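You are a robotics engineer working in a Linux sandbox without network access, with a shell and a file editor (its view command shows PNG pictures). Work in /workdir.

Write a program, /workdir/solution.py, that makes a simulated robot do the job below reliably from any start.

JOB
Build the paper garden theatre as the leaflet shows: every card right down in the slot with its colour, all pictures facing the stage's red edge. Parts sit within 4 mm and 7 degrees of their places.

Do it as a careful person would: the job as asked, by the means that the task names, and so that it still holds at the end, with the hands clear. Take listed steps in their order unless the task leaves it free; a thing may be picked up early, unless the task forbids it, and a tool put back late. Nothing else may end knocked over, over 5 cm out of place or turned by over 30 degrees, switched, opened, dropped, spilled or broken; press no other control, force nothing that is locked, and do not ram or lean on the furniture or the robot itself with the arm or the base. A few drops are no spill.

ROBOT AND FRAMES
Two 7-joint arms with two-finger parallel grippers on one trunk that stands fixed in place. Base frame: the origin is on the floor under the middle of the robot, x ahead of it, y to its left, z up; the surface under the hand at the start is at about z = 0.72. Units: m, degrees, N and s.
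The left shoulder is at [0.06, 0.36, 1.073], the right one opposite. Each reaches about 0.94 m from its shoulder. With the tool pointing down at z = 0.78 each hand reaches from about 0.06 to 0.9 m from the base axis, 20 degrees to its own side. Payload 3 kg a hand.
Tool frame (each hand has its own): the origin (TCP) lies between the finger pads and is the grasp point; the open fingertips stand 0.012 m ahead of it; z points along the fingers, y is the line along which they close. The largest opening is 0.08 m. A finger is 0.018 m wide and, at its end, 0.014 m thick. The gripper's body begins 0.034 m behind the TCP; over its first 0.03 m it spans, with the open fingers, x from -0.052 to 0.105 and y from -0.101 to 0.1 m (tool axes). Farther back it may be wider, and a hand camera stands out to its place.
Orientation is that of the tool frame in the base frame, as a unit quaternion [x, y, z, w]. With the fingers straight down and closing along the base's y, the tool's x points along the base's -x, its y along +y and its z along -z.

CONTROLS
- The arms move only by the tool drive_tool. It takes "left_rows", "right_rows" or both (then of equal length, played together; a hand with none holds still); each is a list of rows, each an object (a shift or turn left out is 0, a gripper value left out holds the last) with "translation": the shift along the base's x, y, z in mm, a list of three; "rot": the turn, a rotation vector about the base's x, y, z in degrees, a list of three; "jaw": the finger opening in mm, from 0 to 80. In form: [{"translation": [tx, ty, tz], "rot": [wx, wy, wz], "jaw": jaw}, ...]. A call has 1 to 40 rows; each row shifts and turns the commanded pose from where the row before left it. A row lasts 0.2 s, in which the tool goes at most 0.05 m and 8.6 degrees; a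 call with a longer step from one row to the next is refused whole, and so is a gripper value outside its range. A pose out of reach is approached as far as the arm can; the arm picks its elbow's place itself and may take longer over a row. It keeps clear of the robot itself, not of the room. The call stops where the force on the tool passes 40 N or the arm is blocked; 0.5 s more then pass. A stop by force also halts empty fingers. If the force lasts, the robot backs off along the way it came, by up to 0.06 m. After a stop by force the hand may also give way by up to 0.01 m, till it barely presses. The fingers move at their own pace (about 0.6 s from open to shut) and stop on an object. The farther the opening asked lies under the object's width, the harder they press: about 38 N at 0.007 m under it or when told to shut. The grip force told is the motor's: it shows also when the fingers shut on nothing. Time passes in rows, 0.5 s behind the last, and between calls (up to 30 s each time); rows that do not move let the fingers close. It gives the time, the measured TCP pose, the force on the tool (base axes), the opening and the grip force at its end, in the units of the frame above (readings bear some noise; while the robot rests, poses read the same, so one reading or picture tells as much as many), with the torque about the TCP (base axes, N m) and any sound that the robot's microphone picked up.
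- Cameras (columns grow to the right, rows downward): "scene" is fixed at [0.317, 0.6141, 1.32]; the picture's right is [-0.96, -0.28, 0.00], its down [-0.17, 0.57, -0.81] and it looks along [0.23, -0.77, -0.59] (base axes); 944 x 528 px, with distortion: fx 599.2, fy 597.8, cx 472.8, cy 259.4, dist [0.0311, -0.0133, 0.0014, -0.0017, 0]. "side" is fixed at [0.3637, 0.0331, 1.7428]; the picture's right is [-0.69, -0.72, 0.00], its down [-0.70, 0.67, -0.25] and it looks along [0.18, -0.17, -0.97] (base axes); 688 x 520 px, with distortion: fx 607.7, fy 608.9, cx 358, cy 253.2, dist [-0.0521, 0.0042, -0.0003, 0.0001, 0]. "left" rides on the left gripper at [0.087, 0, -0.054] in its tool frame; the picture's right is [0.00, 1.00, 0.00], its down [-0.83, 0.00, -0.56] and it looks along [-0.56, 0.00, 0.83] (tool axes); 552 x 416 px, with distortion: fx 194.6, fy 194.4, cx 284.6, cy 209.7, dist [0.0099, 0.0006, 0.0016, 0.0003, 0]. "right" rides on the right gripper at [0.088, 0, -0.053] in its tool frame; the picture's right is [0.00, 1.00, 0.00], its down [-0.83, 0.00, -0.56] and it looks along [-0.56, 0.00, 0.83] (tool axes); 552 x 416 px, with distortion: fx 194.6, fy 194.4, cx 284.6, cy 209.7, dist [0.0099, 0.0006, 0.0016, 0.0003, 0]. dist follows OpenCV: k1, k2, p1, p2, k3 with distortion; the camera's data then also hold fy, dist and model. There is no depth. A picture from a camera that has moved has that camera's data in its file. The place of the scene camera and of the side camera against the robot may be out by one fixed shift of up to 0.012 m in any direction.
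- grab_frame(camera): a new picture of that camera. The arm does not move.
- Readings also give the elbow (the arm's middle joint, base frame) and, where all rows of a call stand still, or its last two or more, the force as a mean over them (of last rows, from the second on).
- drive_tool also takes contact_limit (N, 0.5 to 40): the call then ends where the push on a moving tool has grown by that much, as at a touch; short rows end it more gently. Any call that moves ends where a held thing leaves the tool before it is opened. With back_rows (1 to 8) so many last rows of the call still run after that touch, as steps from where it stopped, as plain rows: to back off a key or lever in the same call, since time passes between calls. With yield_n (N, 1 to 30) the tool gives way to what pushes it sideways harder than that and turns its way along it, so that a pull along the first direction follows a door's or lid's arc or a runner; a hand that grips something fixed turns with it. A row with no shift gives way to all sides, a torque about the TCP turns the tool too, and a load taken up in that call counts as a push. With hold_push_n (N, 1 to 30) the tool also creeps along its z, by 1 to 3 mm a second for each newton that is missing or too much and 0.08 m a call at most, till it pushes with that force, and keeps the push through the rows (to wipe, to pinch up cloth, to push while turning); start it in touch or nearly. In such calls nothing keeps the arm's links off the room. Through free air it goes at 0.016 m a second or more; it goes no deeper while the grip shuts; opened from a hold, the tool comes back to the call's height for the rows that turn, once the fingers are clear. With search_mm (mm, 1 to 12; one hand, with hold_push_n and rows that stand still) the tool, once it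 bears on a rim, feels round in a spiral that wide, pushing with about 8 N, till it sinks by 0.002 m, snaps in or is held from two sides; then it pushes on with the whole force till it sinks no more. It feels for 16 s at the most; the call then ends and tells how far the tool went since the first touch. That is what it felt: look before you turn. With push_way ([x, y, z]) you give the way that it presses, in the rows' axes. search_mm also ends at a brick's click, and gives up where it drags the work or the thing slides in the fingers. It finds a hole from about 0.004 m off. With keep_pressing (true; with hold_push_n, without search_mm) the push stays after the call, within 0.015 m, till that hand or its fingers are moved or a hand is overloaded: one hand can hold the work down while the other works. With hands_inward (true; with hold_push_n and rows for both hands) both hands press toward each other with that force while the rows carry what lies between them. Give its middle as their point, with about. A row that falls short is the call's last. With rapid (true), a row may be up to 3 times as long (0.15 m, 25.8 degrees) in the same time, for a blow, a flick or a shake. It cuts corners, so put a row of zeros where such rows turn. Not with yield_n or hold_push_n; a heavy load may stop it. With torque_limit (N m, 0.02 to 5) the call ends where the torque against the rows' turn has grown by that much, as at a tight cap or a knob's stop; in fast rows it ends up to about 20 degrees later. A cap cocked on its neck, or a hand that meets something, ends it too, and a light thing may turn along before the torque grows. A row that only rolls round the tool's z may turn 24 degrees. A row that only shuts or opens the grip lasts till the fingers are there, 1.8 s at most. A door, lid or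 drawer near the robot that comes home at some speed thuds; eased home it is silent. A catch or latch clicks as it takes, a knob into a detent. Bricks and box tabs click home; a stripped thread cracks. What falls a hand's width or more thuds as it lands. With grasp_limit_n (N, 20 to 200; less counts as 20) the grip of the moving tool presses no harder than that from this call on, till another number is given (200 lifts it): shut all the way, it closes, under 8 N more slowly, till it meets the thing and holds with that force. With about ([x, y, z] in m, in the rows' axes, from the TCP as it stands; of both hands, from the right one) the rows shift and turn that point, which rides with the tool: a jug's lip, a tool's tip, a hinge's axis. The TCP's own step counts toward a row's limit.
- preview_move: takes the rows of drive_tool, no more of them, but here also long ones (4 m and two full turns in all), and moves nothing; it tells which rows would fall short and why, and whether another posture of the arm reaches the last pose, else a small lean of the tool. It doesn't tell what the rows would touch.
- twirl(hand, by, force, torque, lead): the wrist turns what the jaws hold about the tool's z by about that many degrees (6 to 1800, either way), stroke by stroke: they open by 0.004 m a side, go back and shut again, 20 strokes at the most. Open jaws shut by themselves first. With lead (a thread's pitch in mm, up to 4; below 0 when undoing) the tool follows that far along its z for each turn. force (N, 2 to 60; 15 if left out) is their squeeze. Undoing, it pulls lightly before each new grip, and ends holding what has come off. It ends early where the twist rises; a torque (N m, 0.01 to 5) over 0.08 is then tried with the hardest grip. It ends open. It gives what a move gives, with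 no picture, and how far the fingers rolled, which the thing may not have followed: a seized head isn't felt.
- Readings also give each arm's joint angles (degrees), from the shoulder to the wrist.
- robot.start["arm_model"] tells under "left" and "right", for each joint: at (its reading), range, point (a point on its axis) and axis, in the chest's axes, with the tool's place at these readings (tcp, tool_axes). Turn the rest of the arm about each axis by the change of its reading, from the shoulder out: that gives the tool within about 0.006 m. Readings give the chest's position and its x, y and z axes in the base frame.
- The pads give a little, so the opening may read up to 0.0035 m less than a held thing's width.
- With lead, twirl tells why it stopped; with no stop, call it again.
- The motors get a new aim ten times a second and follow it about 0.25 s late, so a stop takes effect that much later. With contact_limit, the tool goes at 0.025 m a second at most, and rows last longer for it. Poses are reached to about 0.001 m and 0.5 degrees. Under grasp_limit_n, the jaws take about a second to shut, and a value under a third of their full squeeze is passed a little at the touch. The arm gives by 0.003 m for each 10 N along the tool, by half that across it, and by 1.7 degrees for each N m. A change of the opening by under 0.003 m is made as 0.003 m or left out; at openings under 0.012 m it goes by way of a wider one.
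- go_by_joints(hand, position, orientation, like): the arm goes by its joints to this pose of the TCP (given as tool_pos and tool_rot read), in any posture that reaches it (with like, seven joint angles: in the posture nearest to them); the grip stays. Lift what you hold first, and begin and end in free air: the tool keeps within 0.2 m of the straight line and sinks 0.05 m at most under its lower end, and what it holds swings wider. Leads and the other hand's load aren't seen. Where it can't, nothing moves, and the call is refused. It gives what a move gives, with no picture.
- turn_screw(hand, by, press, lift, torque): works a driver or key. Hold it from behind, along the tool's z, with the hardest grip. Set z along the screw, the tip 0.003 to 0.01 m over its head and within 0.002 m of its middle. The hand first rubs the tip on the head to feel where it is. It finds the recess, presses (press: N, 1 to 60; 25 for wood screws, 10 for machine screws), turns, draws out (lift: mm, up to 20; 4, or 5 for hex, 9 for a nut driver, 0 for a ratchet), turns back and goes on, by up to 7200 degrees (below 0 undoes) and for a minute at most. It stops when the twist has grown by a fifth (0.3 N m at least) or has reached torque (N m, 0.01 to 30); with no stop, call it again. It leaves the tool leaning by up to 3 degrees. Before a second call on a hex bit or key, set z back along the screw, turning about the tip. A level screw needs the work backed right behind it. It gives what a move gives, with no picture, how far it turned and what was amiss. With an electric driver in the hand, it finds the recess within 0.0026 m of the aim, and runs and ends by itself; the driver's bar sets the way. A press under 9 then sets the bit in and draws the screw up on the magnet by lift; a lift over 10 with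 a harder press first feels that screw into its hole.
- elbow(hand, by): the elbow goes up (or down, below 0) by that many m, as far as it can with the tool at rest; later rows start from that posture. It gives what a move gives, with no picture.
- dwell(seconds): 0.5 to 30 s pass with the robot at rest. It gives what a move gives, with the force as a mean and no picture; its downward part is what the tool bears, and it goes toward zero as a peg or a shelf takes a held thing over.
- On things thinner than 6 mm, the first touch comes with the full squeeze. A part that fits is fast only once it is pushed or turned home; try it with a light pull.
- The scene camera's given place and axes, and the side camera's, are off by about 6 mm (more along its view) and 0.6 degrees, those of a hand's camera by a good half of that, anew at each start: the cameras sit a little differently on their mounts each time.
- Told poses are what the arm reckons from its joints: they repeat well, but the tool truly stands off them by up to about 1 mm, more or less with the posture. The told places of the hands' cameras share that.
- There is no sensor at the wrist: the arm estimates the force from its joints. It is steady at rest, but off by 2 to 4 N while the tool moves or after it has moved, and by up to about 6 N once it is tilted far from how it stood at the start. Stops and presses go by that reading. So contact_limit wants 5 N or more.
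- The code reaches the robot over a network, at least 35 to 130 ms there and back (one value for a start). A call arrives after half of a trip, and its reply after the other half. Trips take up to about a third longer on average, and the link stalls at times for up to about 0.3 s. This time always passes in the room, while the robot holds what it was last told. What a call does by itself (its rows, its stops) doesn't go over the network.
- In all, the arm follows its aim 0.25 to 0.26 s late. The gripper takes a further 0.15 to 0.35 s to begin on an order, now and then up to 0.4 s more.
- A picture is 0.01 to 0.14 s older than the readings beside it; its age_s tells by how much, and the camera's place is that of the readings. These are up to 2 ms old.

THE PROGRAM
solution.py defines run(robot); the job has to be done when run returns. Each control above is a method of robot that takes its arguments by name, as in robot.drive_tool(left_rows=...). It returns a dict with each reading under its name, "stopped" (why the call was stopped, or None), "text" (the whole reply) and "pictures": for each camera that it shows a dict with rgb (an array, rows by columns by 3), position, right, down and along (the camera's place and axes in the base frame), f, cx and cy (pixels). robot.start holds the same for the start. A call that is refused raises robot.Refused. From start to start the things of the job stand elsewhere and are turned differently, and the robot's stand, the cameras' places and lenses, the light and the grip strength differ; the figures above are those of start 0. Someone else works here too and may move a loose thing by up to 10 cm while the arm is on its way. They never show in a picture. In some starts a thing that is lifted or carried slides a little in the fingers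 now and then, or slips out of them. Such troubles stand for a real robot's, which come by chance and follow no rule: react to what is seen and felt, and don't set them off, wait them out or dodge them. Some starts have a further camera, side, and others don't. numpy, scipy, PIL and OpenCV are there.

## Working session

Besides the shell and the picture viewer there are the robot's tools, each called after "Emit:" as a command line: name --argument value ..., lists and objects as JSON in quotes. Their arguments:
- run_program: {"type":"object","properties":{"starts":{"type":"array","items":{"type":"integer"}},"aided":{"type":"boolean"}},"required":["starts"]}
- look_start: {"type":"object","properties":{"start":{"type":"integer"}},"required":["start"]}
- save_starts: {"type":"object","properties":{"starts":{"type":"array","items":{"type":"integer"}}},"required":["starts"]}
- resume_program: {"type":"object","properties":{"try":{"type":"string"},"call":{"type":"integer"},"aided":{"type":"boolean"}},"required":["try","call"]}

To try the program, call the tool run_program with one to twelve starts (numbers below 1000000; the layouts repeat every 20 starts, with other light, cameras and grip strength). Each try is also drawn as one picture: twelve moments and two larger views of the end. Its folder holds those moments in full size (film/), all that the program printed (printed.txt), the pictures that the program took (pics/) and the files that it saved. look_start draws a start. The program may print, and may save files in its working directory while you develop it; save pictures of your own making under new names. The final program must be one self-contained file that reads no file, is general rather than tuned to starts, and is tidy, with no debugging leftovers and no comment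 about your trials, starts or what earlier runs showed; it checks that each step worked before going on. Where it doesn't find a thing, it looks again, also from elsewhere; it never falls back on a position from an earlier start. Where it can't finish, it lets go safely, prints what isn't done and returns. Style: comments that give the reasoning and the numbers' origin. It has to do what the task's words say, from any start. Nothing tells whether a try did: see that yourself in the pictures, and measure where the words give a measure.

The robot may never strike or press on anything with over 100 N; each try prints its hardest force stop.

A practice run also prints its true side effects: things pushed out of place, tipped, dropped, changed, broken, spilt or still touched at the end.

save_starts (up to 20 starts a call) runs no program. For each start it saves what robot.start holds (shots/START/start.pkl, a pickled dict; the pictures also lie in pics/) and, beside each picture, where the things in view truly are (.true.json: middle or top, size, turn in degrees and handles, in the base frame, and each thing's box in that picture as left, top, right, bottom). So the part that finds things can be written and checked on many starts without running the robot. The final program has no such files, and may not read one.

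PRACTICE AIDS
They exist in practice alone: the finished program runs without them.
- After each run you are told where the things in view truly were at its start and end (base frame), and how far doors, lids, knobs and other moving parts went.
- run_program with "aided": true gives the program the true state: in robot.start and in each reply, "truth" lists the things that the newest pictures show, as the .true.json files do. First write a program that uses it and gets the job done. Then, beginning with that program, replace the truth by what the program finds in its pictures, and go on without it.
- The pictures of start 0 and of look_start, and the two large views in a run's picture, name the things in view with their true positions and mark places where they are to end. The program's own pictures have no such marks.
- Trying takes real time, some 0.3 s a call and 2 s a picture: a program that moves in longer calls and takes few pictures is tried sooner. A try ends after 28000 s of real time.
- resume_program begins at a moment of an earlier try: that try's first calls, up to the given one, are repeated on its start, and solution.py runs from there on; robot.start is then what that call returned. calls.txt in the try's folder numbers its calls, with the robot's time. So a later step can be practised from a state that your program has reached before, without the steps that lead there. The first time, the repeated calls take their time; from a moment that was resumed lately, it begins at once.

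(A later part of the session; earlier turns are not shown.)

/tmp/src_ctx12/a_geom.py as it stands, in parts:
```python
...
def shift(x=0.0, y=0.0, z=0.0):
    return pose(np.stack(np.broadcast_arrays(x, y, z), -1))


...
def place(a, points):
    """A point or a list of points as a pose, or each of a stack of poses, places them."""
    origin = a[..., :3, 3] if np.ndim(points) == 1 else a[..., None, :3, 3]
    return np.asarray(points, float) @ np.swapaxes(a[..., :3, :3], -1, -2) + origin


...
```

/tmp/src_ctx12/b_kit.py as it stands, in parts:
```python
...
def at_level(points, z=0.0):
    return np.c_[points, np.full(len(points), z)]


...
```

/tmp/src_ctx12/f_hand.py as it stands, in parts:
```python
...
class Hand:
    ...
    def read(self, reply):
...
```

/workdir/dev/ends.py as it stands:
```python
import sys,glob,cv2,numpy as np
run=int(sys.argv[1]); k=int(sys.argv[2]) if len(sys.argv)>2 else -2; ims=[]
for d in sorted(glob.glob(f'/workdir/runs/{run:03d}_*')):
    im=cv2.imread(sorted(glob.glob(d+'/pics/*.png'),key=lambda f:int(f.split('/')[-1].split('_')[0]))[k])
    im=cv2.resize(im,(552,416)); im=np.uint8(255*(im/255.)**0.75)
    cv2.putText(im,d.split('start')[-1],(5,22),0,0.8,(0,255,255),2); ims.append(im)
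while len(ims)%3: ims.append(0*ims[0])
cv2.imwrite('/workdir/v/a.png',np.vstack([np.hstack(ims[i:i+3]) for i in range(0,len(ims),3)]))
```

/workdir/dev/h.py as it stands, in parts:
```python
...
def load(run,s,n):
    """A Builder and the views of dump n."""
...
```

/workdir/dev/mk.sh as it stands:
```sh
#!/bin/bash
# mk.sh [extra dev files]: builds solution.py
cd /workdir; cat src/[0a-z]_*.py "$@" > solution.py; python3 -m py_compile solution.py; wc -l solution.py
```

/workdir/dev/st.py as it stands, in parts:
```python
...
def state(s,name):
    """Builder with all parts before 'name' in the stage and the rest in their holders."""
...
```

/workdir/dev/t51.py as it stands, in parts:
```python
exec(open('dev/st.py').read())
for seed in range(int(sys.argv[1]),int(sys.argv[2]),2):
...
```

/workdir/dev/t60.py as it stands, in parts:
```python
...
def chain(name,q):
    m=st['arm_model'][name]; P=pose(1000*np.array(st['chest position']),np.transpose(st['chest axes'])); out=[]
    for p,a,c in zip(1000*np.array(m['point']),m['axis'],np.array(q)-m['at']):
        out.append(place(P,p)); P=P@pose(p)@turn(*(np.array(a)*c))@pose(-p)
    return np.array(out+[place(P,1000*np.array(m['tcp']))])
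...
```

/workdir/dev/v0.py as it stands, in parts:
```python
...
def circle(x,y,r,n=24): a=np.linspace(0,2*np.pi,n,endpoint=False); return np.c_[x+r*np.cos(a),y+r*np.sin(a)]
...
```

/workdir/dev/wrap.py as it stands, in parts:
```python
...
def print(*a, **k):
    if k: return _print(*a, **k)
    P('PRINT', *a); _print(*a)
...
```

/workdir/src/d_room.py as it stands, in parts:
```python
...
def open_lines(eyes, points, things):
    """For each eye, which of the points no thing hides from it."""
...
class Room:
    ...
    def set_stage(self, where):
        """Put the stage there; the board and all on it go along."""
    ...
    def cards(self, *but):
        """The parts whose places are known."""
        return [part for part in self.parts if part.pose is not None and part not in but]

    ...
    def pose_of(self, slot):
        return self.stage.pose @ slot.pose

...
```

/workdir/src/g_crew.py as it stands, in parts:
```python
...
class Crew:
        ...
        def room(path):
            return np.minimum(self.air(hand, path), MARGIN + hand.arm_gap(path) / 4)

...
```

Emit:
run_program --starts '[701,723,748,774,798,815]'

```text
start 701: the program ran to its end; ended at 1220 s after 753 calls; force stops 0; side effects: none; picture: runs/037_start701/film.png
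truly, at the start (base frame, m): card rose middle [0.615, -0.16, 0.756], turned -90.0 degrees; card tulip middle [0.615, -0.228, 0.757], turned -90.0 degrees; card daisy middle [0.615, -0.296, 0.757], turned -90.0 degrees; card lupin middle [0.615, -0.364, 0.758], turned -90.0 degrees; card toadstool middle [0.69, -0.16, 0.75], turned -90.0 degrees; card bird middle [0.69, -0.228, 0.753], turned -90.0 degrees; card butterfly middle [0.69, -0.296, 0.756], turned -90.0 degrees; card watering can middle [0.69, -0.364, 0.747], turned -90.0 degrees; card clipped tree middle [0.765, -0.16, 0.758], turned -90.0 degrees; card gate middle [0.765, -0.228, 0.749], turned -90.0 degrees; card backdrop middle [0.842, 0.18, 0.782], turned -90.0 degrees; card arch middle [0.668, 0.18, 0.782], turned -90.0 degrees; card arch middle [0.784, 0.18, 0.782], turned -90.0 degrees; card arch middle [0.61, 0.18, 0.782], turned -90.0 degrees; card arch middle [0.726, 0.18, 0.782], turned -90.0 degrees; card comb middle [0.73, 0.295, 0.742], turned 0.0 degrees
truly, at the end (base frame, m): card rose middle [0.715, -0.062, 0.76], turned -90.0 degrees; card tulip middle [0.744, -0.057, 0.761], turned -90.0 degrees; card daisy middle [0.744, 0.016, 0.761], turned -90.0 degrees; card lupin middle [0.774, 0.006, 0.762], turned -90.0 degrees; card toadstool middle [0.681, 0.024, 0.754], turned -90.0 degrees; card bird middle [0.804, -0.037, 0.757], turned -90.0 degrees; card butterfly middle [0.774, -0.047, 0.76], turned -90.0 degrees; card watering can middle [0.682, -0.071, 0.751], turned -90.0 degrees; card clipped tree middle [0.804, -0.004, 0.762], turned -90.0 degrees; card gate middle [0.714, -0.021, 0.753], turned -90.0 degrees; card backdrop middle [0.819, -0.021, 0.786], turned -90.0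 degrees; card arch middle [0.789, -0.021, 0.786], turned -90.0 degrees; card arch middle [0.759, -0.021, 0.786], turned -90.0 degrees; card arch middle [0.729, -0.02, 0.786], turned -90.0 degrees; card arch middle [0.699, -0.021, 0.786], turned -90.0 degrees; card comb middle [0.759, -0.076, 0.839], turned 0.0 degrees
The theatre is built.

start 723: the program ran to its end; ended at 1240 s after 753 calls; force stops 0; side effects: none; picture: runs/037_start723/film.png
truly, at the start (base frame, m): card rose middle [0.615, -0.31, 0.756], turned -90.0 degrees; card tulip middle [0.615, -0.378, 0.757], turned -90.0 degrees; card daisy middle [0.615, -0.446, 0.757], turned -90.0 degrees; card lupin middle [0.615, -0.514, 0.758], turned -90.0 degrees; card toadstool middle [0.69, -0.31, 0.75], turned -90.0 degrees; card bird middle [0.69, -0.378, 0.753], turned -90.0 degrees; card butterfly middle [0.69, -0.446, 0.756], turned -90.0 degrees; card watering can middle [0.69, -0.514, 0.747], turned -90.0 degrees; card clipped tree middle [0.765, -0.31, 0.758], turned -90.0 degrees; card gate middle [0.765, -0.378, 0.749], turned -90.0 degrees; card backdrop middle [0.842, 0.03, 0.782], turned -90.0 degrees; card arch middle [0.668, 0.03, 0.782], turned -90.0 degrees; card arch middle [0.784, 0.03, 0.782], turned -90.0 degrees; card arch middle [0.61, 0.03, 0.782], turned -90.0 degrees; card arch middle [0.726, 0.03, 0.782], turned -90.0 degrees; card comb middle [0.73, 0.145, 0.742], turned 0.0 degrees
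truly, at the end (base frame, m): card rose middle [0.715, -0.212, 0.76], turned -90.0 degrees; card tulip middle [0.745, -0.207, 0.761], turned -90.0 degrees; card daisy middle [0.745, -0.135, 0.761], turned -90.0 degrees; card lupin middle [0.775, -0.144, 0.762], turned -90.0 degrees; card toadstool middle [0.682, -0.126, 0.754], turned -90.0 degrees; card bird middle [0.805, -0.187, 0.757], turned -90.0 degrees; card butterfly middle [0.775, -0.197, 0.76], turned -90.0 degrees; card watering can middle [0.682, -0.221, 0.751], turned -90.0 degrees; card clipped tree middle [0.805, -0.154, 0.762], turned -90.0 degrees; card gate middle [0.715, -0.17, 0.753], turned -90.0 degrees; card backdrop middle [0.82, -0.17, 0.786], turned -90.0 degrees; card arch middle [0.79, -0.17, 0.786], turned -90.0 degrees; card arch middle [0.76, -0.171, 0.786], turned -90.0 degrees; card arch middle [0.73, -0.171, 0.786], turned -90.0 degrees; card arch middle [0.7, -0.171, 0.786], turned -90.0 degrees; card comb middle [0.76, -0.227, 0.839], turned 0.0 degrees
The theatre is built.

start 748: the program ran to its end; ended at 1244 s after 754 calls; force stops 0; side effects: none; picture: runs/037_start748/film.png
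truly, at the start (base frame, m): card rose middle [0.415, -0.31, 0.756], turned -90.0 degrees; card tulip middle [0.415, -0.378, 0.757], turned -90.0 degrees; card daisy middle [0.415, -0.446, 0.757], turned -90.0 degrees; card lupin middle [0.415, -0.514, 0.758], turned -90.0 degrees; card toadstool middle [0.49, -0.31, 0.75], turned -90.0 degrees; card bird middle [0.49, -0.378, 0.753], turned -90.0 degrees; card butterfly middle [0.49, -0.446, 0.756], turned -90.0 degrees; card watering can middle [0.49, -0.514, 0.747], turned -90.0 degrees; card clipped tree middle [0.565, -0.31, 0.758], turned -90.0 degrees; card gate middle [0.565, -0.378, 0.749], turned -90.0 degrees; card backdrop middle [0.642, 0.03, 0.782], turned -90.0 degrees; card arch middle [0.468, 0.03, 0.782], turned -90.0 degrees; card arch middle [0.584, 0.03, 0.782], turned -90.0 degrees; card arch middle [0.41, 0.03, 0.782], turned -90.0 degrees; card arch middle [0.526, 0.03, 0.782], turned -90.0 degrees; card comb middle [0.53, 0.145, 0.742], turned 0.0 degrees
truly, at the end (base frame, m): card rose middle [0.515, -0.212, 0.76], turned -90.0 degrees; card tulip middle [0.545, -0.207, 0.761], turned -90.0 degrees; card daisy middle [0.545, -0.135, 0.761], turned -90.0 degrees; card lupin middle [0.575, -0.144, 0.762], turned -89.0 degrees; card toadstool middle [0.481, -0.126, 0.754], turned -90.0 degrees; card bird middle [0.605, -0.188, 0.757], turned -90.0 degrees; card butterfly middle [0.575, -0.197, 0.76], turned -90.0 degrees; card watering can middle [0.482, -0.221, 0.751], turned -90.0 degrees; card clipped tree middle [0.605, -0.155, 0.762], turned -90.0 degrees; card gate middle [0.515, -0.171, 0.753], turned -90.0 degrees; card backdrop middle [0.62, -0.171, 0.786], turned -90.0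 degrees; card arch middle [0.59, -0.171, 0.786], turned -90.0 degrees; card arch middle [0.56, -0.171, 0.786], turned -90.0 degrees; card arch middle [0.53, -0.171, 0.786], turned -90.0 degrees; card arch middle [0.5, -0.171, 0.786], turned -90.0 degrees; card comb middle [0.56, -0.227, 0.839], turned 0.0 degrees
The theatre is built.

start 774: the program ran to its end; ended at 1314 s after 809 calls; force stops 0; side effects: none; picture: runs/037_start774/film.png
truly, at the start (base frame, m): card rose middle [0.415, -0.16, 0.756], turned -90.0 degrees; card tulip middle [0.415, -0.228, 0.757], turned -90.0 degrees; card daisy middle [0.415, -0.296, 0.757], turned -90.0 degrees; card lupin middle [0.415, -0.364, 0.758], turned -90.0 degrees; card toadstool middle [0.49, -0.16, 0.75], turned -90.0 degrees; card bird middle [0.49, -0.228, 0.753], turned -90.0 degrees; card butterfly middle [0.49, -0.296, 0.756], turned -90.0 degrees; card watering can middle [0.49, -0.364, 0.747], turned -90.0 degrees; card clipped tree middle [0.565, -0.16, 0.758], turned -90.0 degrees; card gate middle [0.565, -0.228, 0.749], turned -90.0 degrees; card backdrop middle [0.642, 0.18, 0.782], turned -90.0 degrees; card arch middle [0.468, 0.18, 0.782], turned -90.0 degrees; card arch middle [0.584, 0.18, 0.782], turned -90.0 degrees; card arch middle [0.41, 0.18, 0.782], turned -90.0 degrees; card arch middle [0.526, 0.18, 0.782], turned -90.0 degrees; card comb middle [0.53, 0.295, 0.742], turned 0.0 degrees
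truly, at the end (base frame, m): card rose middle [0.516, -0.062, 0.76], turned -90.0 degrees; card tulip middle [0.546, -0.057, 0.761], turned -91.0 degrees; card daisy middle [0.546, 0.016, 0.761], turned -90.0 degrees; card lupin middle [0.576, 0.007, 0.762], turned -90.0 degrees; card toadstool middle [0.483, 0.024, 0.754], turned -90.0 degrees; card bird middle [0.606, -0.037, 0.757], turned -90.0 degrees; card butterfly middle [0.576, -0.047, 0.76], turned -91.0 degrees; card watering can middle [0.483, -0.071, 0.751], turned -90.0 degrees; card clipped tree middle [0.606, -0.005, 0.762], turned -90.0 degrees; card gate middle [0.516, -0.021, 0.753], turned -90.0 degrees; card backdrop middle [0.621, -0.021, 0.786], turned -90.0 degrees; card arch middle [0.591, -0.021, 0.786], turned -90.0 degrees; card arch middle [0.561, -0.021, 0.786], turned -90.0 degrees; card arch middle [0.531, -0.021, 0.786], turned -90.0 degrees; card arch middle [0.501, -0.021, 0.786], turned -90.0 degrees; card comb middle [0.561, -0.077, 0.839], turned 0.0 degrees
the left comb doesn't go into its slot; looking again
The theatre is built.

start 798: the program ran to its end; ended at 1318 s after 783 calls; force stops 0; side effects: none; picture: runs/037_start798/film.png
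truly, at the start (base frame, m): card rose middle [0.615, -0.21, 0.756], turned -90.0 degrees; card tulip middle [0.615, -0.278, 0.757], turned -90.0 degrees; card daisy middle [0.615, -0.346, 0.757], turned -90.0 degrees; card lupin middle [0.615, -0.414, 0.758], turned -90.0 degrees; card toadstool middle [0.69, -0.21, 0.75], turned -90.0 degrees; card bird middle [0.69, -0.278, 0.753], turned -90.0 degrees; card butterfly middle [0.69, -0.346, 0.756], turned -90.0 degrees; card watering can middle [0.69, -0.414, 0.747], turned -90.0 degrees; card clipped tree middle [0.765, -0.21, 0.758], turned -90.0 degrees; card gate middle [0.765, -0.278, 0.749], turned -90.0 degrees; card backdrop middle [0.842, 0.13, 0.782], turned -90.0 degrees; card arch middle [0.668, 0.13, 0.782], turned -90.0 degrees; card arch middle [0.784, 0.13, 0.782], turned -90.0 degrees; card arch middle [0.61, 0.13, 0.782], turned -90.0 degrees; card arch middle [0.726, 0.13, 0.782], turned -90.0 degrees; card comb middle [0.73, 0.245, 0.742], turned 0.0 degrees
truly, at the end (base frame, m): card rose middle [0.714, -0.111, 0.76], turned -90.0 degrees; card tulip middle [0.744, -0.107, 0.761], turned -90.0 degrees; card daisy middle [0.745, -0.035, 0.761], turned -90.0 degrees; card lupin middle [0.774, -0.044, 0.762], turned -90.0 degrees; card toadstool middle [0.681, -0.025, 0.754], turned -90.0 degrees; card bird middle [0.804, -0.088, 0.757], turned -90.0 degrees; card butterfly middle [0.774, -0.097, 0.76], turned -90.0 degrees; card watering can middle [0.681, -0.121, 0.751], turned -90.0 degrees; card clipped tree middle [0.804, -0.055, 0.762], turned -91.0 degrees; card gate middle [0.714, -0.07, 0.753], turned -91.0 degrees; card backdrop middle [0.82, -0.071, 0.786], turned -90.0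 degrees; card arch middle [0.789, -0.071, 0.786], turned -90.0 degrees; card arch middle [0.76, -0.071, 0.786], turned -90.0 degrees; card arch middle [0.73, -0.071, 0.786], turned -90.0 degrees; card arch middle [0.699, -0.07, 0.786], turned -90.0 degrees; card comb middle [0.76, -0.015, 0.839], turned 0.0 degrees
the bird doesn't go into its slot; looking again
The theatre is built.

start 815: the program ran to its end; ended at 1217 s after 715 calls; force stops 0; side effects: none; picture: runs/037_start815/film.png
truly, at the start (base frame, m): card rose middle [0.465, -0.36, 0.756], turned -90.0 degrees; card tulip middle [0.465, -0.428, 0.757], turned -90.0 degrees; card daisy middle [0.465, -0.496, 0.757], turned -90.0 degrees; card lupin middle [0.465, -0.564, 0.758], turned -90.0 degrees; card toadstool middle [0.54, -0.36, 0.75], turned -90.0 degrees; card bird middle [0.54, -0.428, 0.753], turned -90.0 degrees; card butterfly middle [0.54, -0.496, 0.756], turned -90.0 degrees; card watering can middle [0.54, -0.564, 0.747], turned -90.0 degrees; card clipped tree middle [0.615, -0.36, 0.758], turned -90.0 degrees; card gate middle [0.615, -0.428, 0.749], turned -90.0 degrees; card backdrop middle [0.692, -0.02, 0.782], turned -90.0 degrees; card arch middle [0.518, -0.02, 0.782], turned -90.0 degrees; card arch middle [0.634, -0.02, 0.782], turned -90.0 degrees; card arch middle [0.46, -0.02, 0.782], turned -90.0 degrees; card arch middle [0.576, -0.02, 0.782], turned -90.0 degrees; card comb middle [0.58, 0.095, 0.742], turned 0.0 degrees
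truly, at the end (base frame, m): card rose middle [0.564, -0.26, 0.76], turned -90.0 degrees; card tulip middle [0.594, -0.256, 0.761], turned -90.0 degrees; card daisy middle [0.594, -0.183, 0.761], turned -90.0 degrees; card lupin middle [0.624, -0.193, 0.762], turned -90.0 degrees; card toadstool middle [0.531, -0.175, 0.754], turned -90.0 degrees; card bird middle [0.655, -0.237, 0.757], turned -90.0 degrees; card butterfly middle [0.624, -0.246, 0.76], turned -90.0 degrees; card watering can middle [0.531, -0.27, 0.751], turned -90.0 degrees; card clipped tree middle [0.655, -0.204, 0.762], turned -90.0 degrees; card gate middle [0.564, -0.22, 0.753], turned -90.0 degrees; card backdrop middle [0.669, -0.22, 0.786], turned -90.0 degrees; card arch middle [0.639, -0.22, 0.786], turned -90.0 degrees; card arch middle [0.609, -0.22, 0.786], turned -90.0 degrees; card arch middle [0.579, -0.22, 0.786], turned -90.0 degrees; card arch middle [0.549, -0.22, 0.786], turned -90.0 degrees; card comb middle [0.609, -0.276, 0.839], turned 0.0 degrees
The theatre is built.
```

```bash
cd /workdir; cp solution.py /tmp/solution_run37.py; python3 dev/ends.py 37 -2
```

```text
(no output)
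```

View /workdir/v/a.png

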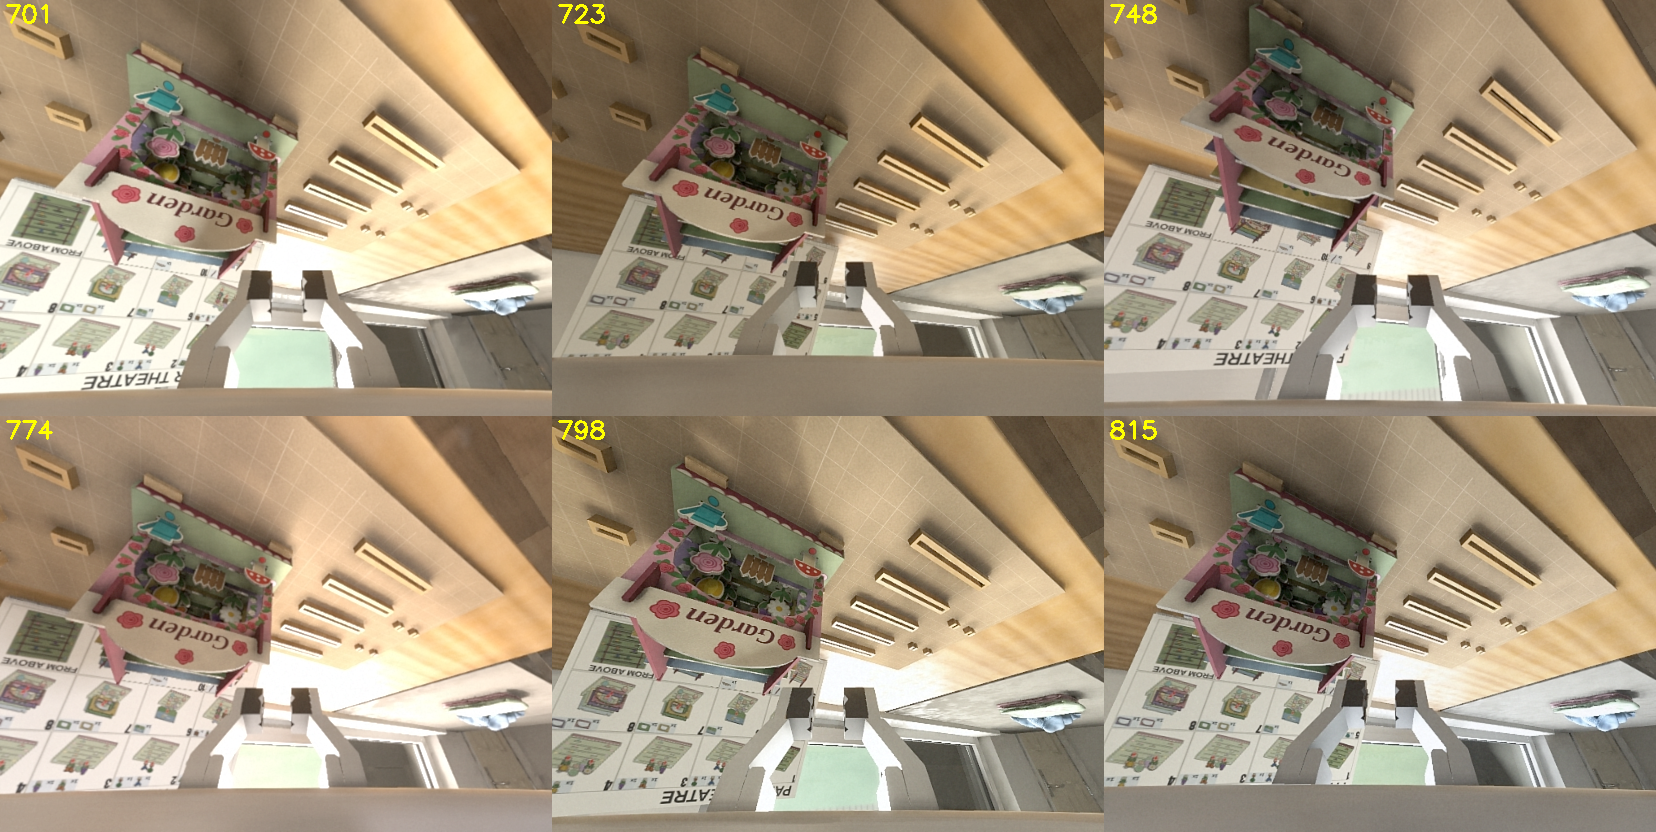

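Emit:
run_program --starts '[833,842,869,887,911,937]'

```text
start 833: the program ran to its end; ended at 1199 s after 728 calls; force stops 0; side effects: none; picture: runs/038_start833/film.png
truly, at the start (base frame, m): card rose middle [0.615, -0.16, 0.756], turned -90.0 degrees; card tulip middle [0.615, -0.228, 0.757], turned -90.0 degrees; card daisy middle [0.615, -0.296, 0.757], turned -90.0 degrees; card lupin middle [0.615, -0.364, 0.758], turned -90.0 degrees; card toadstool middle [0.69, -0.16, 0.75], turned -90.0 degrees; card bird middle [0.69, -0.228, 0.753], turned -90.0 degrees; card butterfly middle [0.69, -0.296, 0.756], turned -90.0 degrees; card watering can middle [0.69, -0.364, 0.747], turned -90.0 degrees; card clipped tree middle [0.765, -0.16, 0.758], turned -90.0 degrees; card gate middle [0.765, -0.228, 0.749], turned -90.0 degrees; card backdrop middle [0.842, 0.18, 0.782], turned -90.0 degrees; card arch middle [0.668, 0.18, 0.782], turned -90.0 degrees; card arch middle [0.784, 0.18, 0.782], turned -90.0 degrees; card arch middle [0.61, 0.18, 0.782], turned -90.0 degrees; card arch middle [0.726, 0.18, 0.782], turned -90.0 degrees; card comb middle [0.73, 0.295, 0.742], turned 0.0 degrees
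truly, at the end (base frame, m): card rose middle [0.714, -0.062, 0.76], turned -90.0 degrees; card tulip middle [0.744, -0.057, 0.761], turned -90.0 degrees; card daisy middle [0.744, 0.015, 0.761], turned -90.0 degrees; card lupin middle [0.774, 0.007, 0.762], turned -90.0 degrees; card toadstool middle [0.681, 0.025, 0.754], turned -90.0 degrees; card bird middle [0.804, -0.037, 0.757], turned -90.0 degrees; card butterfly middle [0.774, -0.047, 0.76], turned -90.0 degrees; card watering can middle [0.681, -0.071, 0.751], turned -90.0 degrees; card clipped tree middle [0.804, -0.005, 0.762], turned -90.0 degrees; card gate middle [0.714, -0.021, 0.753], turned -90.0 degrees; card backdrop middle [0.819, -0.021, 0.786], turned -90.0 degrees; card arch middle [0.789, -0.021, 0.786], turned -90.0 degrees; card arch middle [0.759, -0.021, 0.786], turned -90.0 degrees; card arch middle [0.729, -0.021, 0.786], turned -90.0 degrees; card arch middle [0.699, -0.021, 0.786], turned -90.0 degrees; card comb middle [0.759, -0.077, 0.839], turned 0.0 degrees
The theatre is built.

start 842: the program ran to its end; ended at 1189 s after 712 calls; force stops 0; side effects: none; picture: runs/038_start842/film.png
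truly, at the start (base frame, m): card rose middle [0.565, -0.36, 0.756], turned -90.0 degrees; card tulip middle [0.565, -0.428, 0.757], turned -90.0 degrees; card daisy middle [0.565, -0.496, 0.757], turned -90.0 degrees; card lupin middle [0.565, -0.564, 0.758], turned -90.0 degrees; card toadstool middle [0.64, -0.36, 0.75], turned -90.0 degrees; card bird middle [0.64, -0.428, 0.753], turned -90.0 degrees; card butterfly middle [0.64, -0.496, 0.756], turned -90.0 degrees; card watering can middle [0.64, -0.564, 0.747], turned -90.0 degrees; card clipped tree middle [0.715, -0.36, 0.758], turned -90.0 degrees; card gate middle [0.715, -0.428, 0.749], turned -90.0 degrees; card backdrop middle [0.792, -0.02, 0.782], turned -90.0 degrees; card arch middle [0.618, -0.02, 0.782], turned -90.0 degrees; card arch middle [0.734, -0.02, 0.782], turned -90.0 degrees; card arch middle [0.56, -0.02, 0.782], turned -90.0 degrees; card arch middle [0.676, -0.02, 0.782], turned -90.0 degrees; card comb middle [0.68, 0.095, 0.742], turned 0.0 degrees
truly, at the end (base frame, m): card rose middle [0.664, -0.261, 0.76], turned -90.0 degrees; card tulip middle [0.694, -0.257, 0.761], turned -90.0 degrees; card daisy middle [0.694, -0.184, 0.761], turned -90.0 degrees; card lupin middle [0.724, -0.193, 0.762], turned -90.0 degrees; card toadstool middle [0.631, -0.176, 0.754], turned -90.0 degrees; card bird middle [0.755, -0.238, 0.757], turned -90.0 degrees; card butterfly middle [0.724, -0.247, 0.76], turned -90.0 degrees; card watering can middle [0.631, -0.271, 0.751], turned -90.0 degrees; card clipped tree middle [0.754, -0.205, 0.762], turned -90.0 degrees; card gate middle [0.664, -0.22, 0.753], turned -90.0 degrees; card backdrop middle [0.77, -0.221, 0.786], turned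 -90.0 degrees; card arch middle [0.739, -0.221, 0.786], turned -90.0 degrees; card arch middle [0.71, -0.221, 0.786], turned -90.0 degrees; card arch middle [0.68, -0.22, 0.786], turned -90.0 degrees; card arch middle [0.65, -0.22, 0.786], turned -90.0 degrees; card comb middle [0.709, -0.276, 0.839], turned 0.0 degrees
The theatre is built.

start 869: the program ran to its end; ended at 1165 s after 710 calls; force stops 0; side effects: none; picture: runs/038_start869/film.png
truly, at the start (base frame, m): card rose middle [0.515, -0.36, 0.756], turned -90.0 degrees; card tulip middle [0.515, -0.428, 0.757], turned -90.0 degrees; card daisy middle [0.515, -0.496, 0.757], turned -90.0 degrees; card lupin middle [0.515, -0.564, 0.758], turned -90.0 degrees; card toadstool middle [0.59, -0.36, 0.75], turned -90.0 degrees; card bird middle [0.59, -0.428, 0.753], turned -90.0 degrees; card butterfly middle [0.59, -0.496, 0.756], turned -90.0 degrees; card watering can middle [0.59, -0.564, 0.747], turned -90.0 degrees; card clipped tree middle [0.665, -0.36, 0.758], turned -90.0 degrees; card gate middle [0.665, -0.428, 0.749], turned -90.0 degrees; card backdrop middle [0.742, -0.02, 0.782], turned -90.0 degrees; card arch middle [0.568, -0.02, 0.782], turned -90.0 degrees; card arch middle [0.684, -0.02, 0.782], turned -90.0 degrees; card arch middle [0.51, -0.02, 0.782], turned -90.0 degrees; card arch middle [0.626, -0.02, 0.782], turned -90.0 degrees; card comb middle [0.63, 0.095, 0.742], turned 0.0 degrees
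truly, at the end (base frame, m): card rose middle [0.616, -0.261, 0.76], turned -90.0 degrees; card tulip middle [0.646, -0.257, 0.761], turned -90.0 degrees; card daisy middle [0.646, -0.185, 0.761], turned -90.0 degrees; card lupin middle [0.676, -0.193, 0.762], turned -90.0 degrees; card toadstool middle [0.583, -0.176, 0.754], turned -90.0 degrees; card butterfly middle [0.676, -0.247, 0.76], turned -90.0 degrees; card watering can middle [0.583, -0.271, 0.751], turned -90.0 degrees; card clipped tree middle [0.706, -0.204, 0.762], turned -89.0 degrees; card gate middle [0.616, -0.22, 0.753], turned -89.0 degrees; card backdrop middle [0.721, -0.22, 0.786], turned -90.0 degrees; card arch middle [0.691, -0.22, 0.786], turned -90.0 degrees; card arch middle [0.661, -0.22, 0.786], turned -90.0 degrees; card arch middle [0.631, -0.22, 0.786], turned -90.0 degrees; card arch middle [0.601, -0.22, 0.786], turned -90.0 degrees; card comb middle [0.661, -0.276, 0.839], turned 0.0 degrees; card comb middle [0.661, -0.164, 0.839], turned 0.0 degrees
The theatre is built.

start 887: the program ran to its end; ended at 1203 s after 734 calls; force stops 0; side effects: none; picture: runs/038_start887/film.png
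truly, at the start (base frame, m): card rose middle [0.415, -0.26, 0.756], turned -90.0 degrees; card tulip middle [0.415, -0.328, 0.757], turned -90.0 degrees; card daisy middle [0.415, -0.396, 0.757], turned -90.0 degrees; card lupin middle [0.415, -0.464, 0.758], turned -90.0 degrees; card toadstool middle [0.49, -0.26, 0.75], turned -90.0 degrees; card bird middle [0.49, -0.328, 0.753], turned -90.0 degrees; card butterfly middle [0.49, -0.396, 0.756], turned -90.0 degrees; card watering can middle [0.49, -0.464, 0.747], turned -90.0 degrees; card clipped tree middle [0.565, -0.26, 0.758], turned -90.0 degrees; card gate middle [0.565, -0.328, 0.749], turned -90.0 degrees; card backdrop middle [0.642, 0.08, 0.782], turned -90.0 degrees; card arch middle [0.468, 0.08, 0.782], turned -90.0 degrees; card arch middle [0.584, 0.08, 0.782], turned -90.0 degrees; card arch middle [0.41, 0.08, 0.782], turned -90.0 degrees; card arch middle [0.526, 0.08, 0.782], turned -90.0 degrees; card comb middle [0.53, 0.195, 0.742], turned 0.0 degrees
truly, at the end (base frame, m): card rose middle [0.514, -0.161, 0.76], turned -90.0 degrees; card tulip middle [0.543, -0.157, 0.761], turned -90.0 degrees; card daisy middle [0.544, -0.084, 0.761], turned -90.0 degrees; card lupin middle [0.573, -0.093, 0.762], turned -90.0 degrees; card toadstool middle [0.481, -0.075, 0.754], turned -90.0 degrees; card bird middle [0.604, -0.137, 0.757], turned -90.0 degrees; card butterfly middle [0.573, -0.147, 0.76], turned -90.0 degrees; card watering can middle [0.48, -0.17, 0.751], turned -90.0 degrees; card clipped tree middle [0.603, -0.104, 0.762], turned -90.0 degrees; card gate middle [0.514, -0.121, 0.753], turned -90.0 degrees; card backdrop middle [0.619, -0.12, 0.786], turned -90.0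 degrees; card arch middle [0.589, -0.12, 0.786], turned -90.0 degrees; card arch middle [0.559, -0.12, 0.786], turned -90.0 degrees; card arch middle [0.529, -0.12, 0.786], turned -90.0 degrees; card arch middle [0.499, -0.12, 0.786], turned -90.0 degrees; card comb middle [0.558, -0.176, 0.839], turned 0.0 degrees
the sign doesn't go into its slot; looking again
The theatre is built.

start 911: the program ran to its end; ended at 2018 s after 1242 calls; force stops 0; side effects: none; picture: runs/038_start911/film.png
truly, at the start (base frame, m): card rose middle [0.465, -0.16, 0.756], turned -90.0 degrees; card tulip middle [0.465, -0.228, 0.757], turned -90.0 degrees; card daisy middle [0.465, -0.296, 0.757], turned -90.0 degrees; card lupin middle [0.465, -0.364, 0.758], turned -90.0 degrees; card toadstool middle [0.54, -0.16, 0.75], turned -90.0 degrees; card bird middle [0.54, -0.228, 0.753], turned -90.0 degrees; card butterfly middle [0.54, -0.296, 0.756], turned -90.0 degrees; card watering can middle [0.54, -0.364, 0.747], turned -90.0 degrees; card clipped tree middle [0.615, -0.16, 0.758], turned -90.0 degrees; card gate middle [0.615, -0.228, 0.749], turned -90.0 degrees; card backdrop middle [0.692, 0.18, 0.782], turned -90.0 degrees; card arch middle [0.518, 0.18, 0.782], turned -90.0 degrees; card arch middle [0.634, 0.18, 0.782], turned -90.0 degrees; card arch middle [0.46, 0.18, 0.782], turned -90.0 degrees; card arch middle [0.576, 0.18, 0.782], turned -90.0 degrees; card comb middle [0.58, 0.295, 0.742], turned 0.0 degrees
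truly, at the end (base frame, m): card rose middle [0.565, -0.062, 0.76], turned -90.0 degrees; card tulip middle [0.595, -0.057, 0.761], turned -90.0 degrees; card daisy middle [0.594, 0.015, 0.761], turned -90.0 degrees; card lupin middle [0.624, 0.006, 0.762], turned -90.0 degrees; card toadstool middle [0.531, 0.024, 0.754], turned -90.0 degrees; card bird middle [0.655, -0.037, 0.757], turned -90.0 degrees; card butterfly middle [0.625, -0.047, 0.76], turned -90.0 degrees; card watering can middle [0.532, -0.071, 0.751], turned -90.0 degrees; card clipped tree middle [0.655, -0.005, 0.762], turned -90.0 degrees; card gate middle [0.565, -0.021, 0.753], turned -90.0 degrees; card backdrop middle [0.67, -0.021, 0.786], turned -90.0 degrees; card arch middle [0.64, -0.021, 0.786], turned -90.0 degrees; card arch middle [0.61, -0.021, 0.786], turned -90.0 degrees; card arch middle [0.58, -0.021, 0.786], turned -90.0 degrees; card arch middle [0.55, -0.021, 0.786], turned -90.0 degrees; card comb middle [0.61, -0.077, 0.839], turned 0.0 degrees
the daisy slipped out of the right hand; looking again
the gate slipped out of the right hand; looking again
the left comb slipped out of the left hand; looking again
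the sign slipped out of the right hand; looking again
the sign doesn't go into its slot; looking again
the left hand doesn't get there; looking again
the left hand doesn't get there; looking again
the left hand doesn't get there; looking again
the left hand doesn't get there; looking again
The theatre is built.

start 937: the program ran to its end; ended at 1182 s after 723 calls; force stops 0; side effects: none; picture: runs/038_start937/film.png
truly, at the start (base frame, m): card rose middle [0.465, -0.21, 0.756], turned -90.0 degrees; card tulip middle [0.465, -0.278, 0.757], turned -90.0 degrees; card daisy middle [0.465, -0.346, 0.757], turned -90.0 degrees; card lupin middle [0.465, -0.414, 0.758], turned -90.0 degrees; card toadstool middle [0.54, -0.21, 0.75], turned -90.0 degrees; card bird middle [0.54, -0.278, 0.753], turned -90.0 degrees; card butterfly middle [0.54, -0.346, 0.756], turned -90.0 degrees; card watering can middle [0.54, -0.414, 0.747], turned -90.0 degrees; card clipped tree middle [0.615, -0.21, 0.758], turned -90.0 degrees; card gate middle [0.615, -0.278, 0.749], turned -90.0 degrees; card backdrop middle [0.692, 0.13, 0.782], turned -90.0 degrees; card arch middle [0.518, 0.13, 0.782], turned -90.0 degrees; card arch middle [0.634, 0.13, 0.782], turned -90.0 degrees; card arch middle [0.46, 0.13, 0.782], turned -90.0 degrees; card arch middle [0.576, 0.13, 0.782], turned -90.0 degrees; card comb middle [0.58, 0.245, 0.742], turned 0.0 degrees
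truly, at the end (base frame, m): card rose middle [0.566, -0.111, 0.76], turned -90.0 degrees; card tulip middle [0.596, -0.107, 0.761], turned -90.0 degrees; card daisy middle [0.595, -0.035, 0.761], turned -90.0 degrees; card lupin middle [0.625, -0.043, 0.762], turned -90.0 degrees; card toadstool middle [0.532, -0.026, 0.754], turned -90.0 degrees; card bird middle [0.656, -0.087, 0.757], turned -90.0 degrees; card butterfly middle [0.626, -0.096, 0.76], turned -90.0 degrees; card watering can middle [0.533, -0.121, 0.751], turned -90.0 degrees; card clipped tree middle [0.655, -0.054, 0.762], turned -90.0 degrees; card gate middle [0.566, -0.071, 0.753], turned -90.0 degrees; card backdrop middle [0.671, -0.07, 0.786], turned -90.0 degrees; card arch middle [0.641, -0.07, 0.786], turned -90.0 degrees; card arch middle [0.61, -0.071, 0.786], turned -90.0 degrees; card arch middle [0.581, -0.071, 0.786], turned -90.0 degrees; card arch middle [0.55, -0.071, 0.786], turned -90.0 degrees; card comb middle [0.611, -0.126, 0.839], turned 0.0 degrees
The theatre is built.
```

```bash
cd /workdir; cmp solution.py /tmp/solution_run37.py && echo same; python3 dev/ends.py 38 -2
```

```text
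same
```

View /workdir/v/a.png

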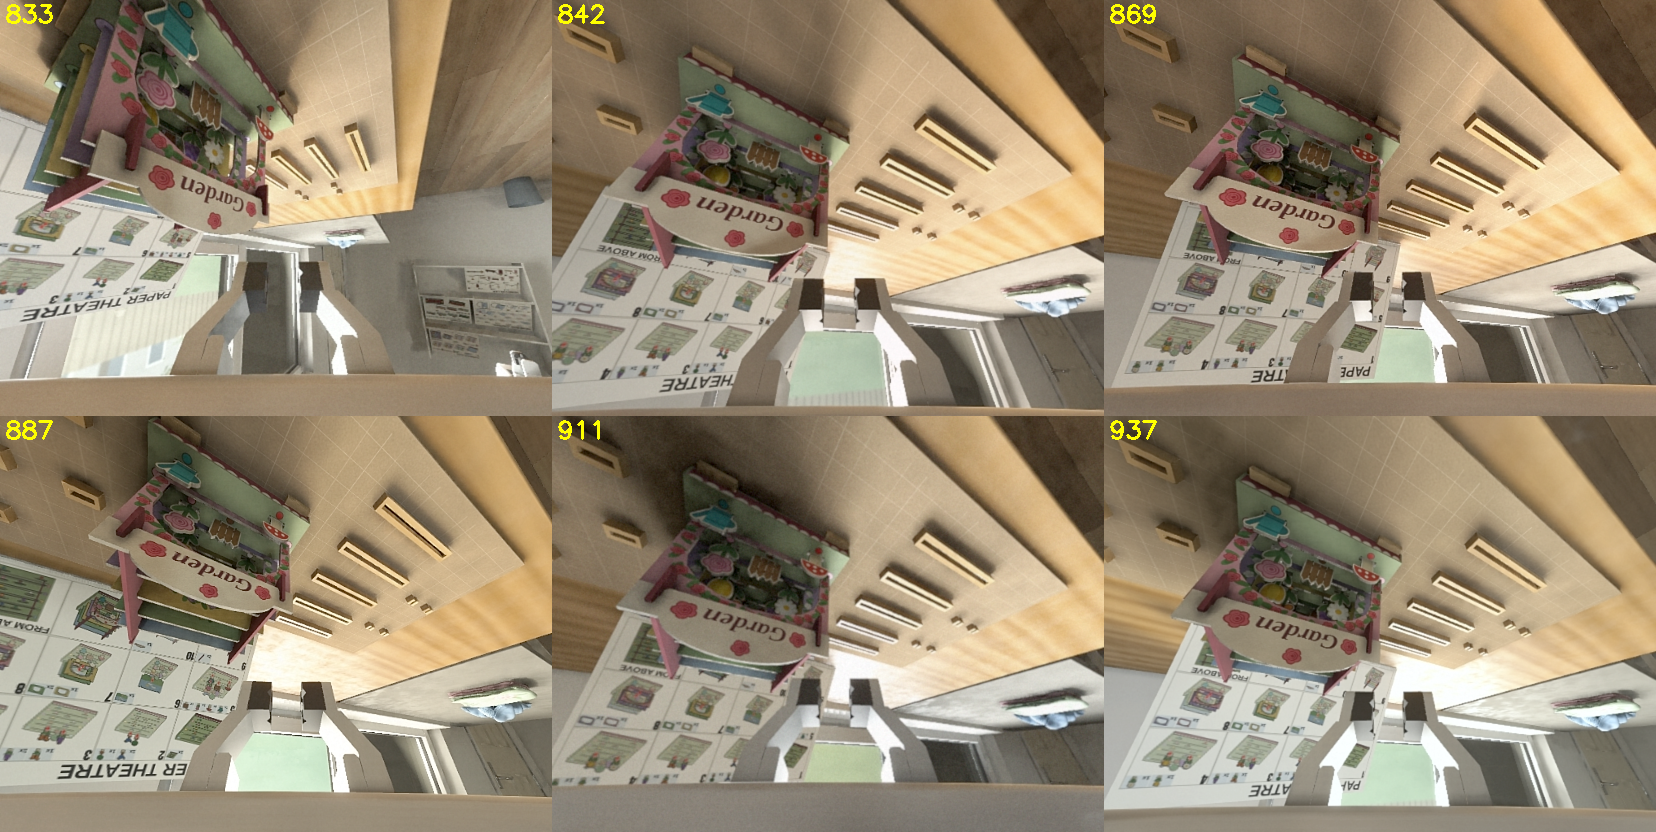

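```bash
cd /workdir && cat > dev/t62.py <<'E'
exec(open('dev/st.py').read())
import json
B,_=state(869,'sign'); S=shift(661,-220.5,743); B.room.set_stage(S)
for p in B.room.parts: p.pose=B.room.pose_of(p.seat)
bird=B.room.parts[0]; pts=place(bird.pose,at_level(bird.shape.spots))
fs=sorted(glob.glob('runs/038_start869/pics/*.png'),key=lambda f:int(f.split('/')[-1].split('_')[0])); best=[]
for f in fs[-32:]:
    c=json.load(open(f[:-4]+'.json')); eye=1000*np.array(c['position']); R=np.stack([c[k] for k in ('right','down','along')],1)
    q=(pts-eye)@R; px=q[:,:2]/q[:,2:]*c['f']+(c['cx'],c['cy']); ok=open_lines(eye[None],pts,B.room.cards(bird))[0]&(px[:,1]<270)&(px>0).all(1)&(px[:,0]<552)
    best.append((ok.mean(),f,px.mean(0)))
out=[]
for sc,f,px in sorted([b for b in best if b[0]>0.2],key=lambda b:-int(b[1].split('/')[-1].split('_')[0]))[:8]:
    print(f[-16:],round(sc,2)); im=cv2.imread(f); x,y=np.clip(px.astype(int),60,(492,356))
    im=cv2.resize(np.uint8(255*(im[y-60:y+60,x-60:x+60]/255.)**0.55),(400,400),interpolation=cv2.INTER_CUBIC); cv2.circle(im,tuple(np.int32((px-(x-60,y-60))*400/120).tolist()),60,(0,255,255),1); cv2.putText(im,f[-14:],(5,22),0,0.7,(0,255,255),2); out.append(im)
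while len(out)%4: out.append(0*out[0])
cv2.imwrite('v/a.png',np.vstack([np.hstack(out[i:i+4]) for i in range(0,len(out),4)])); print(fs[-1])
E
python3 dev/t62.py
```

```text
cs/748_right.png 0.41
cs/726_right.png 0.38
cs/717_right.png 0.46
cs/630_right.png 0.51
cs/618_right.png 0.24
cs/599_right.png 0.43
runs/038_start869/pics/761_right.png
```

View /workdir/v/a.png

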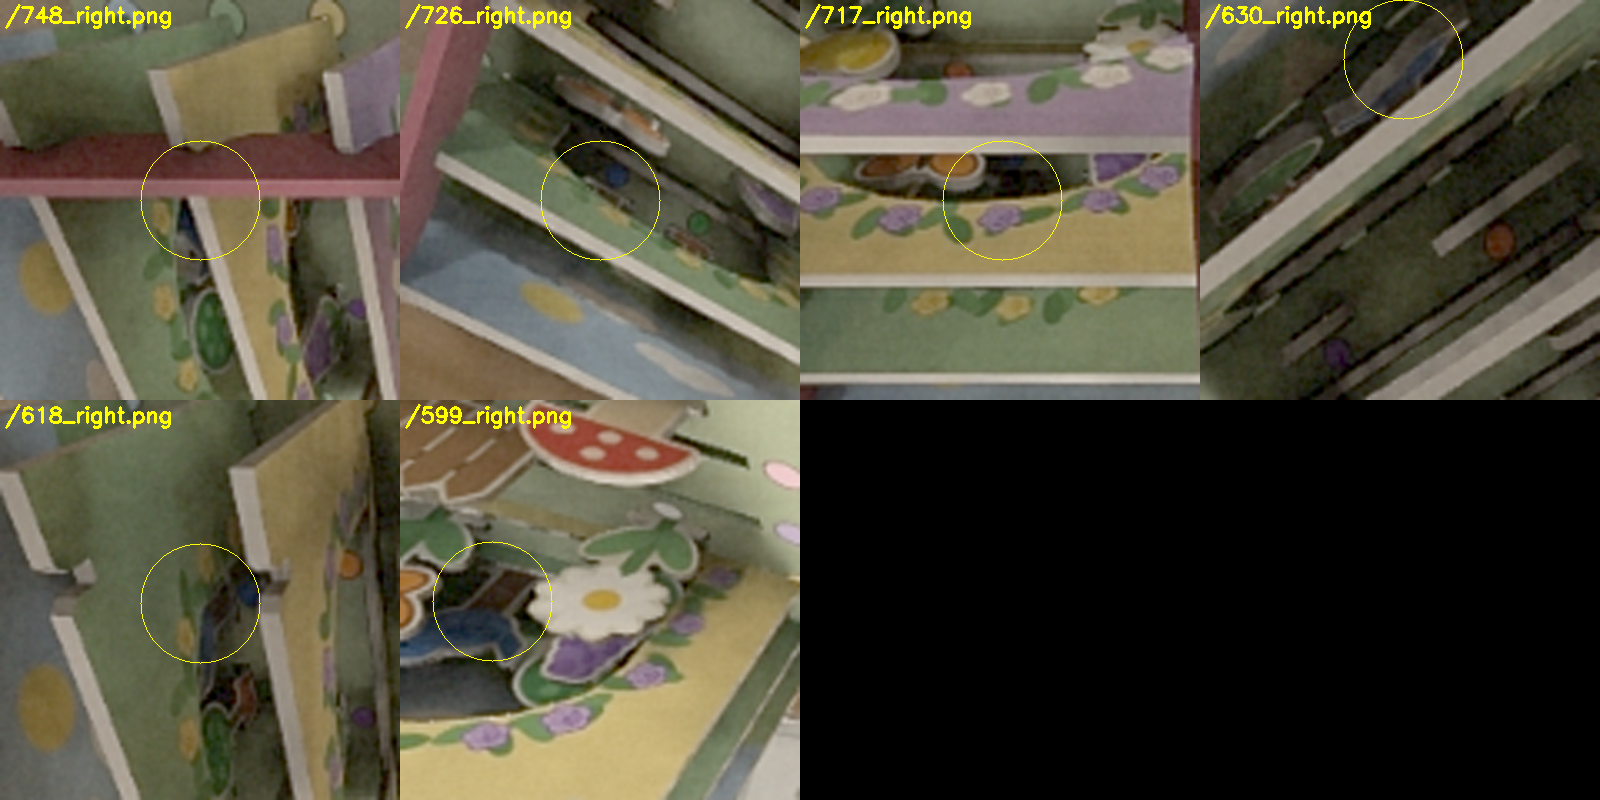

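View /workdir/runs/038_start911/film.png

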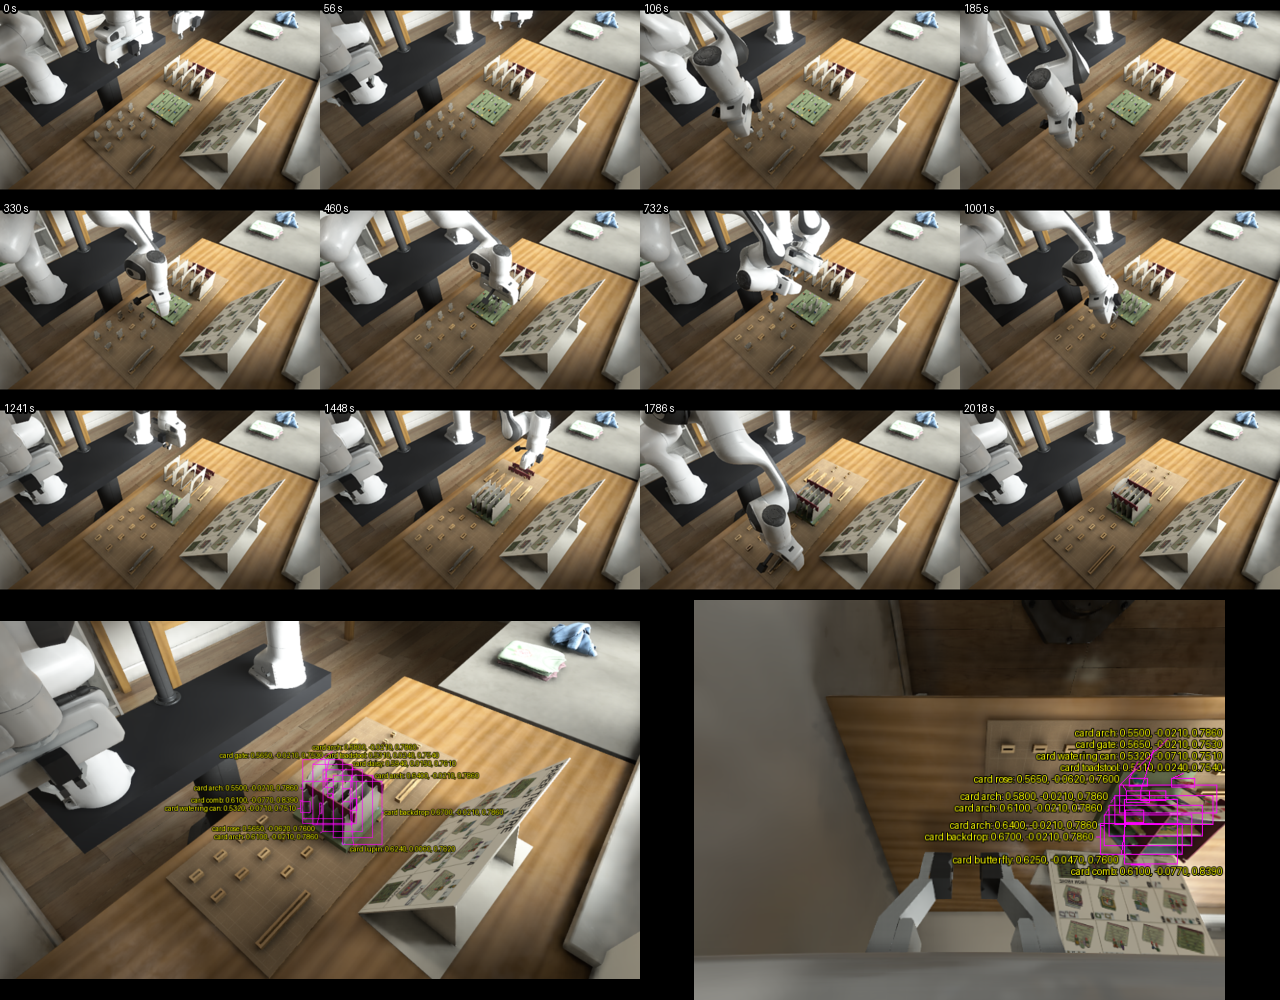

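```bash
cd /workdir && rm -rf /tmp/src_run37 && cp -r src /tmp/src_run37 && dev/mk.sh dev/wrap.py
```

```text
2593 solution.py
```

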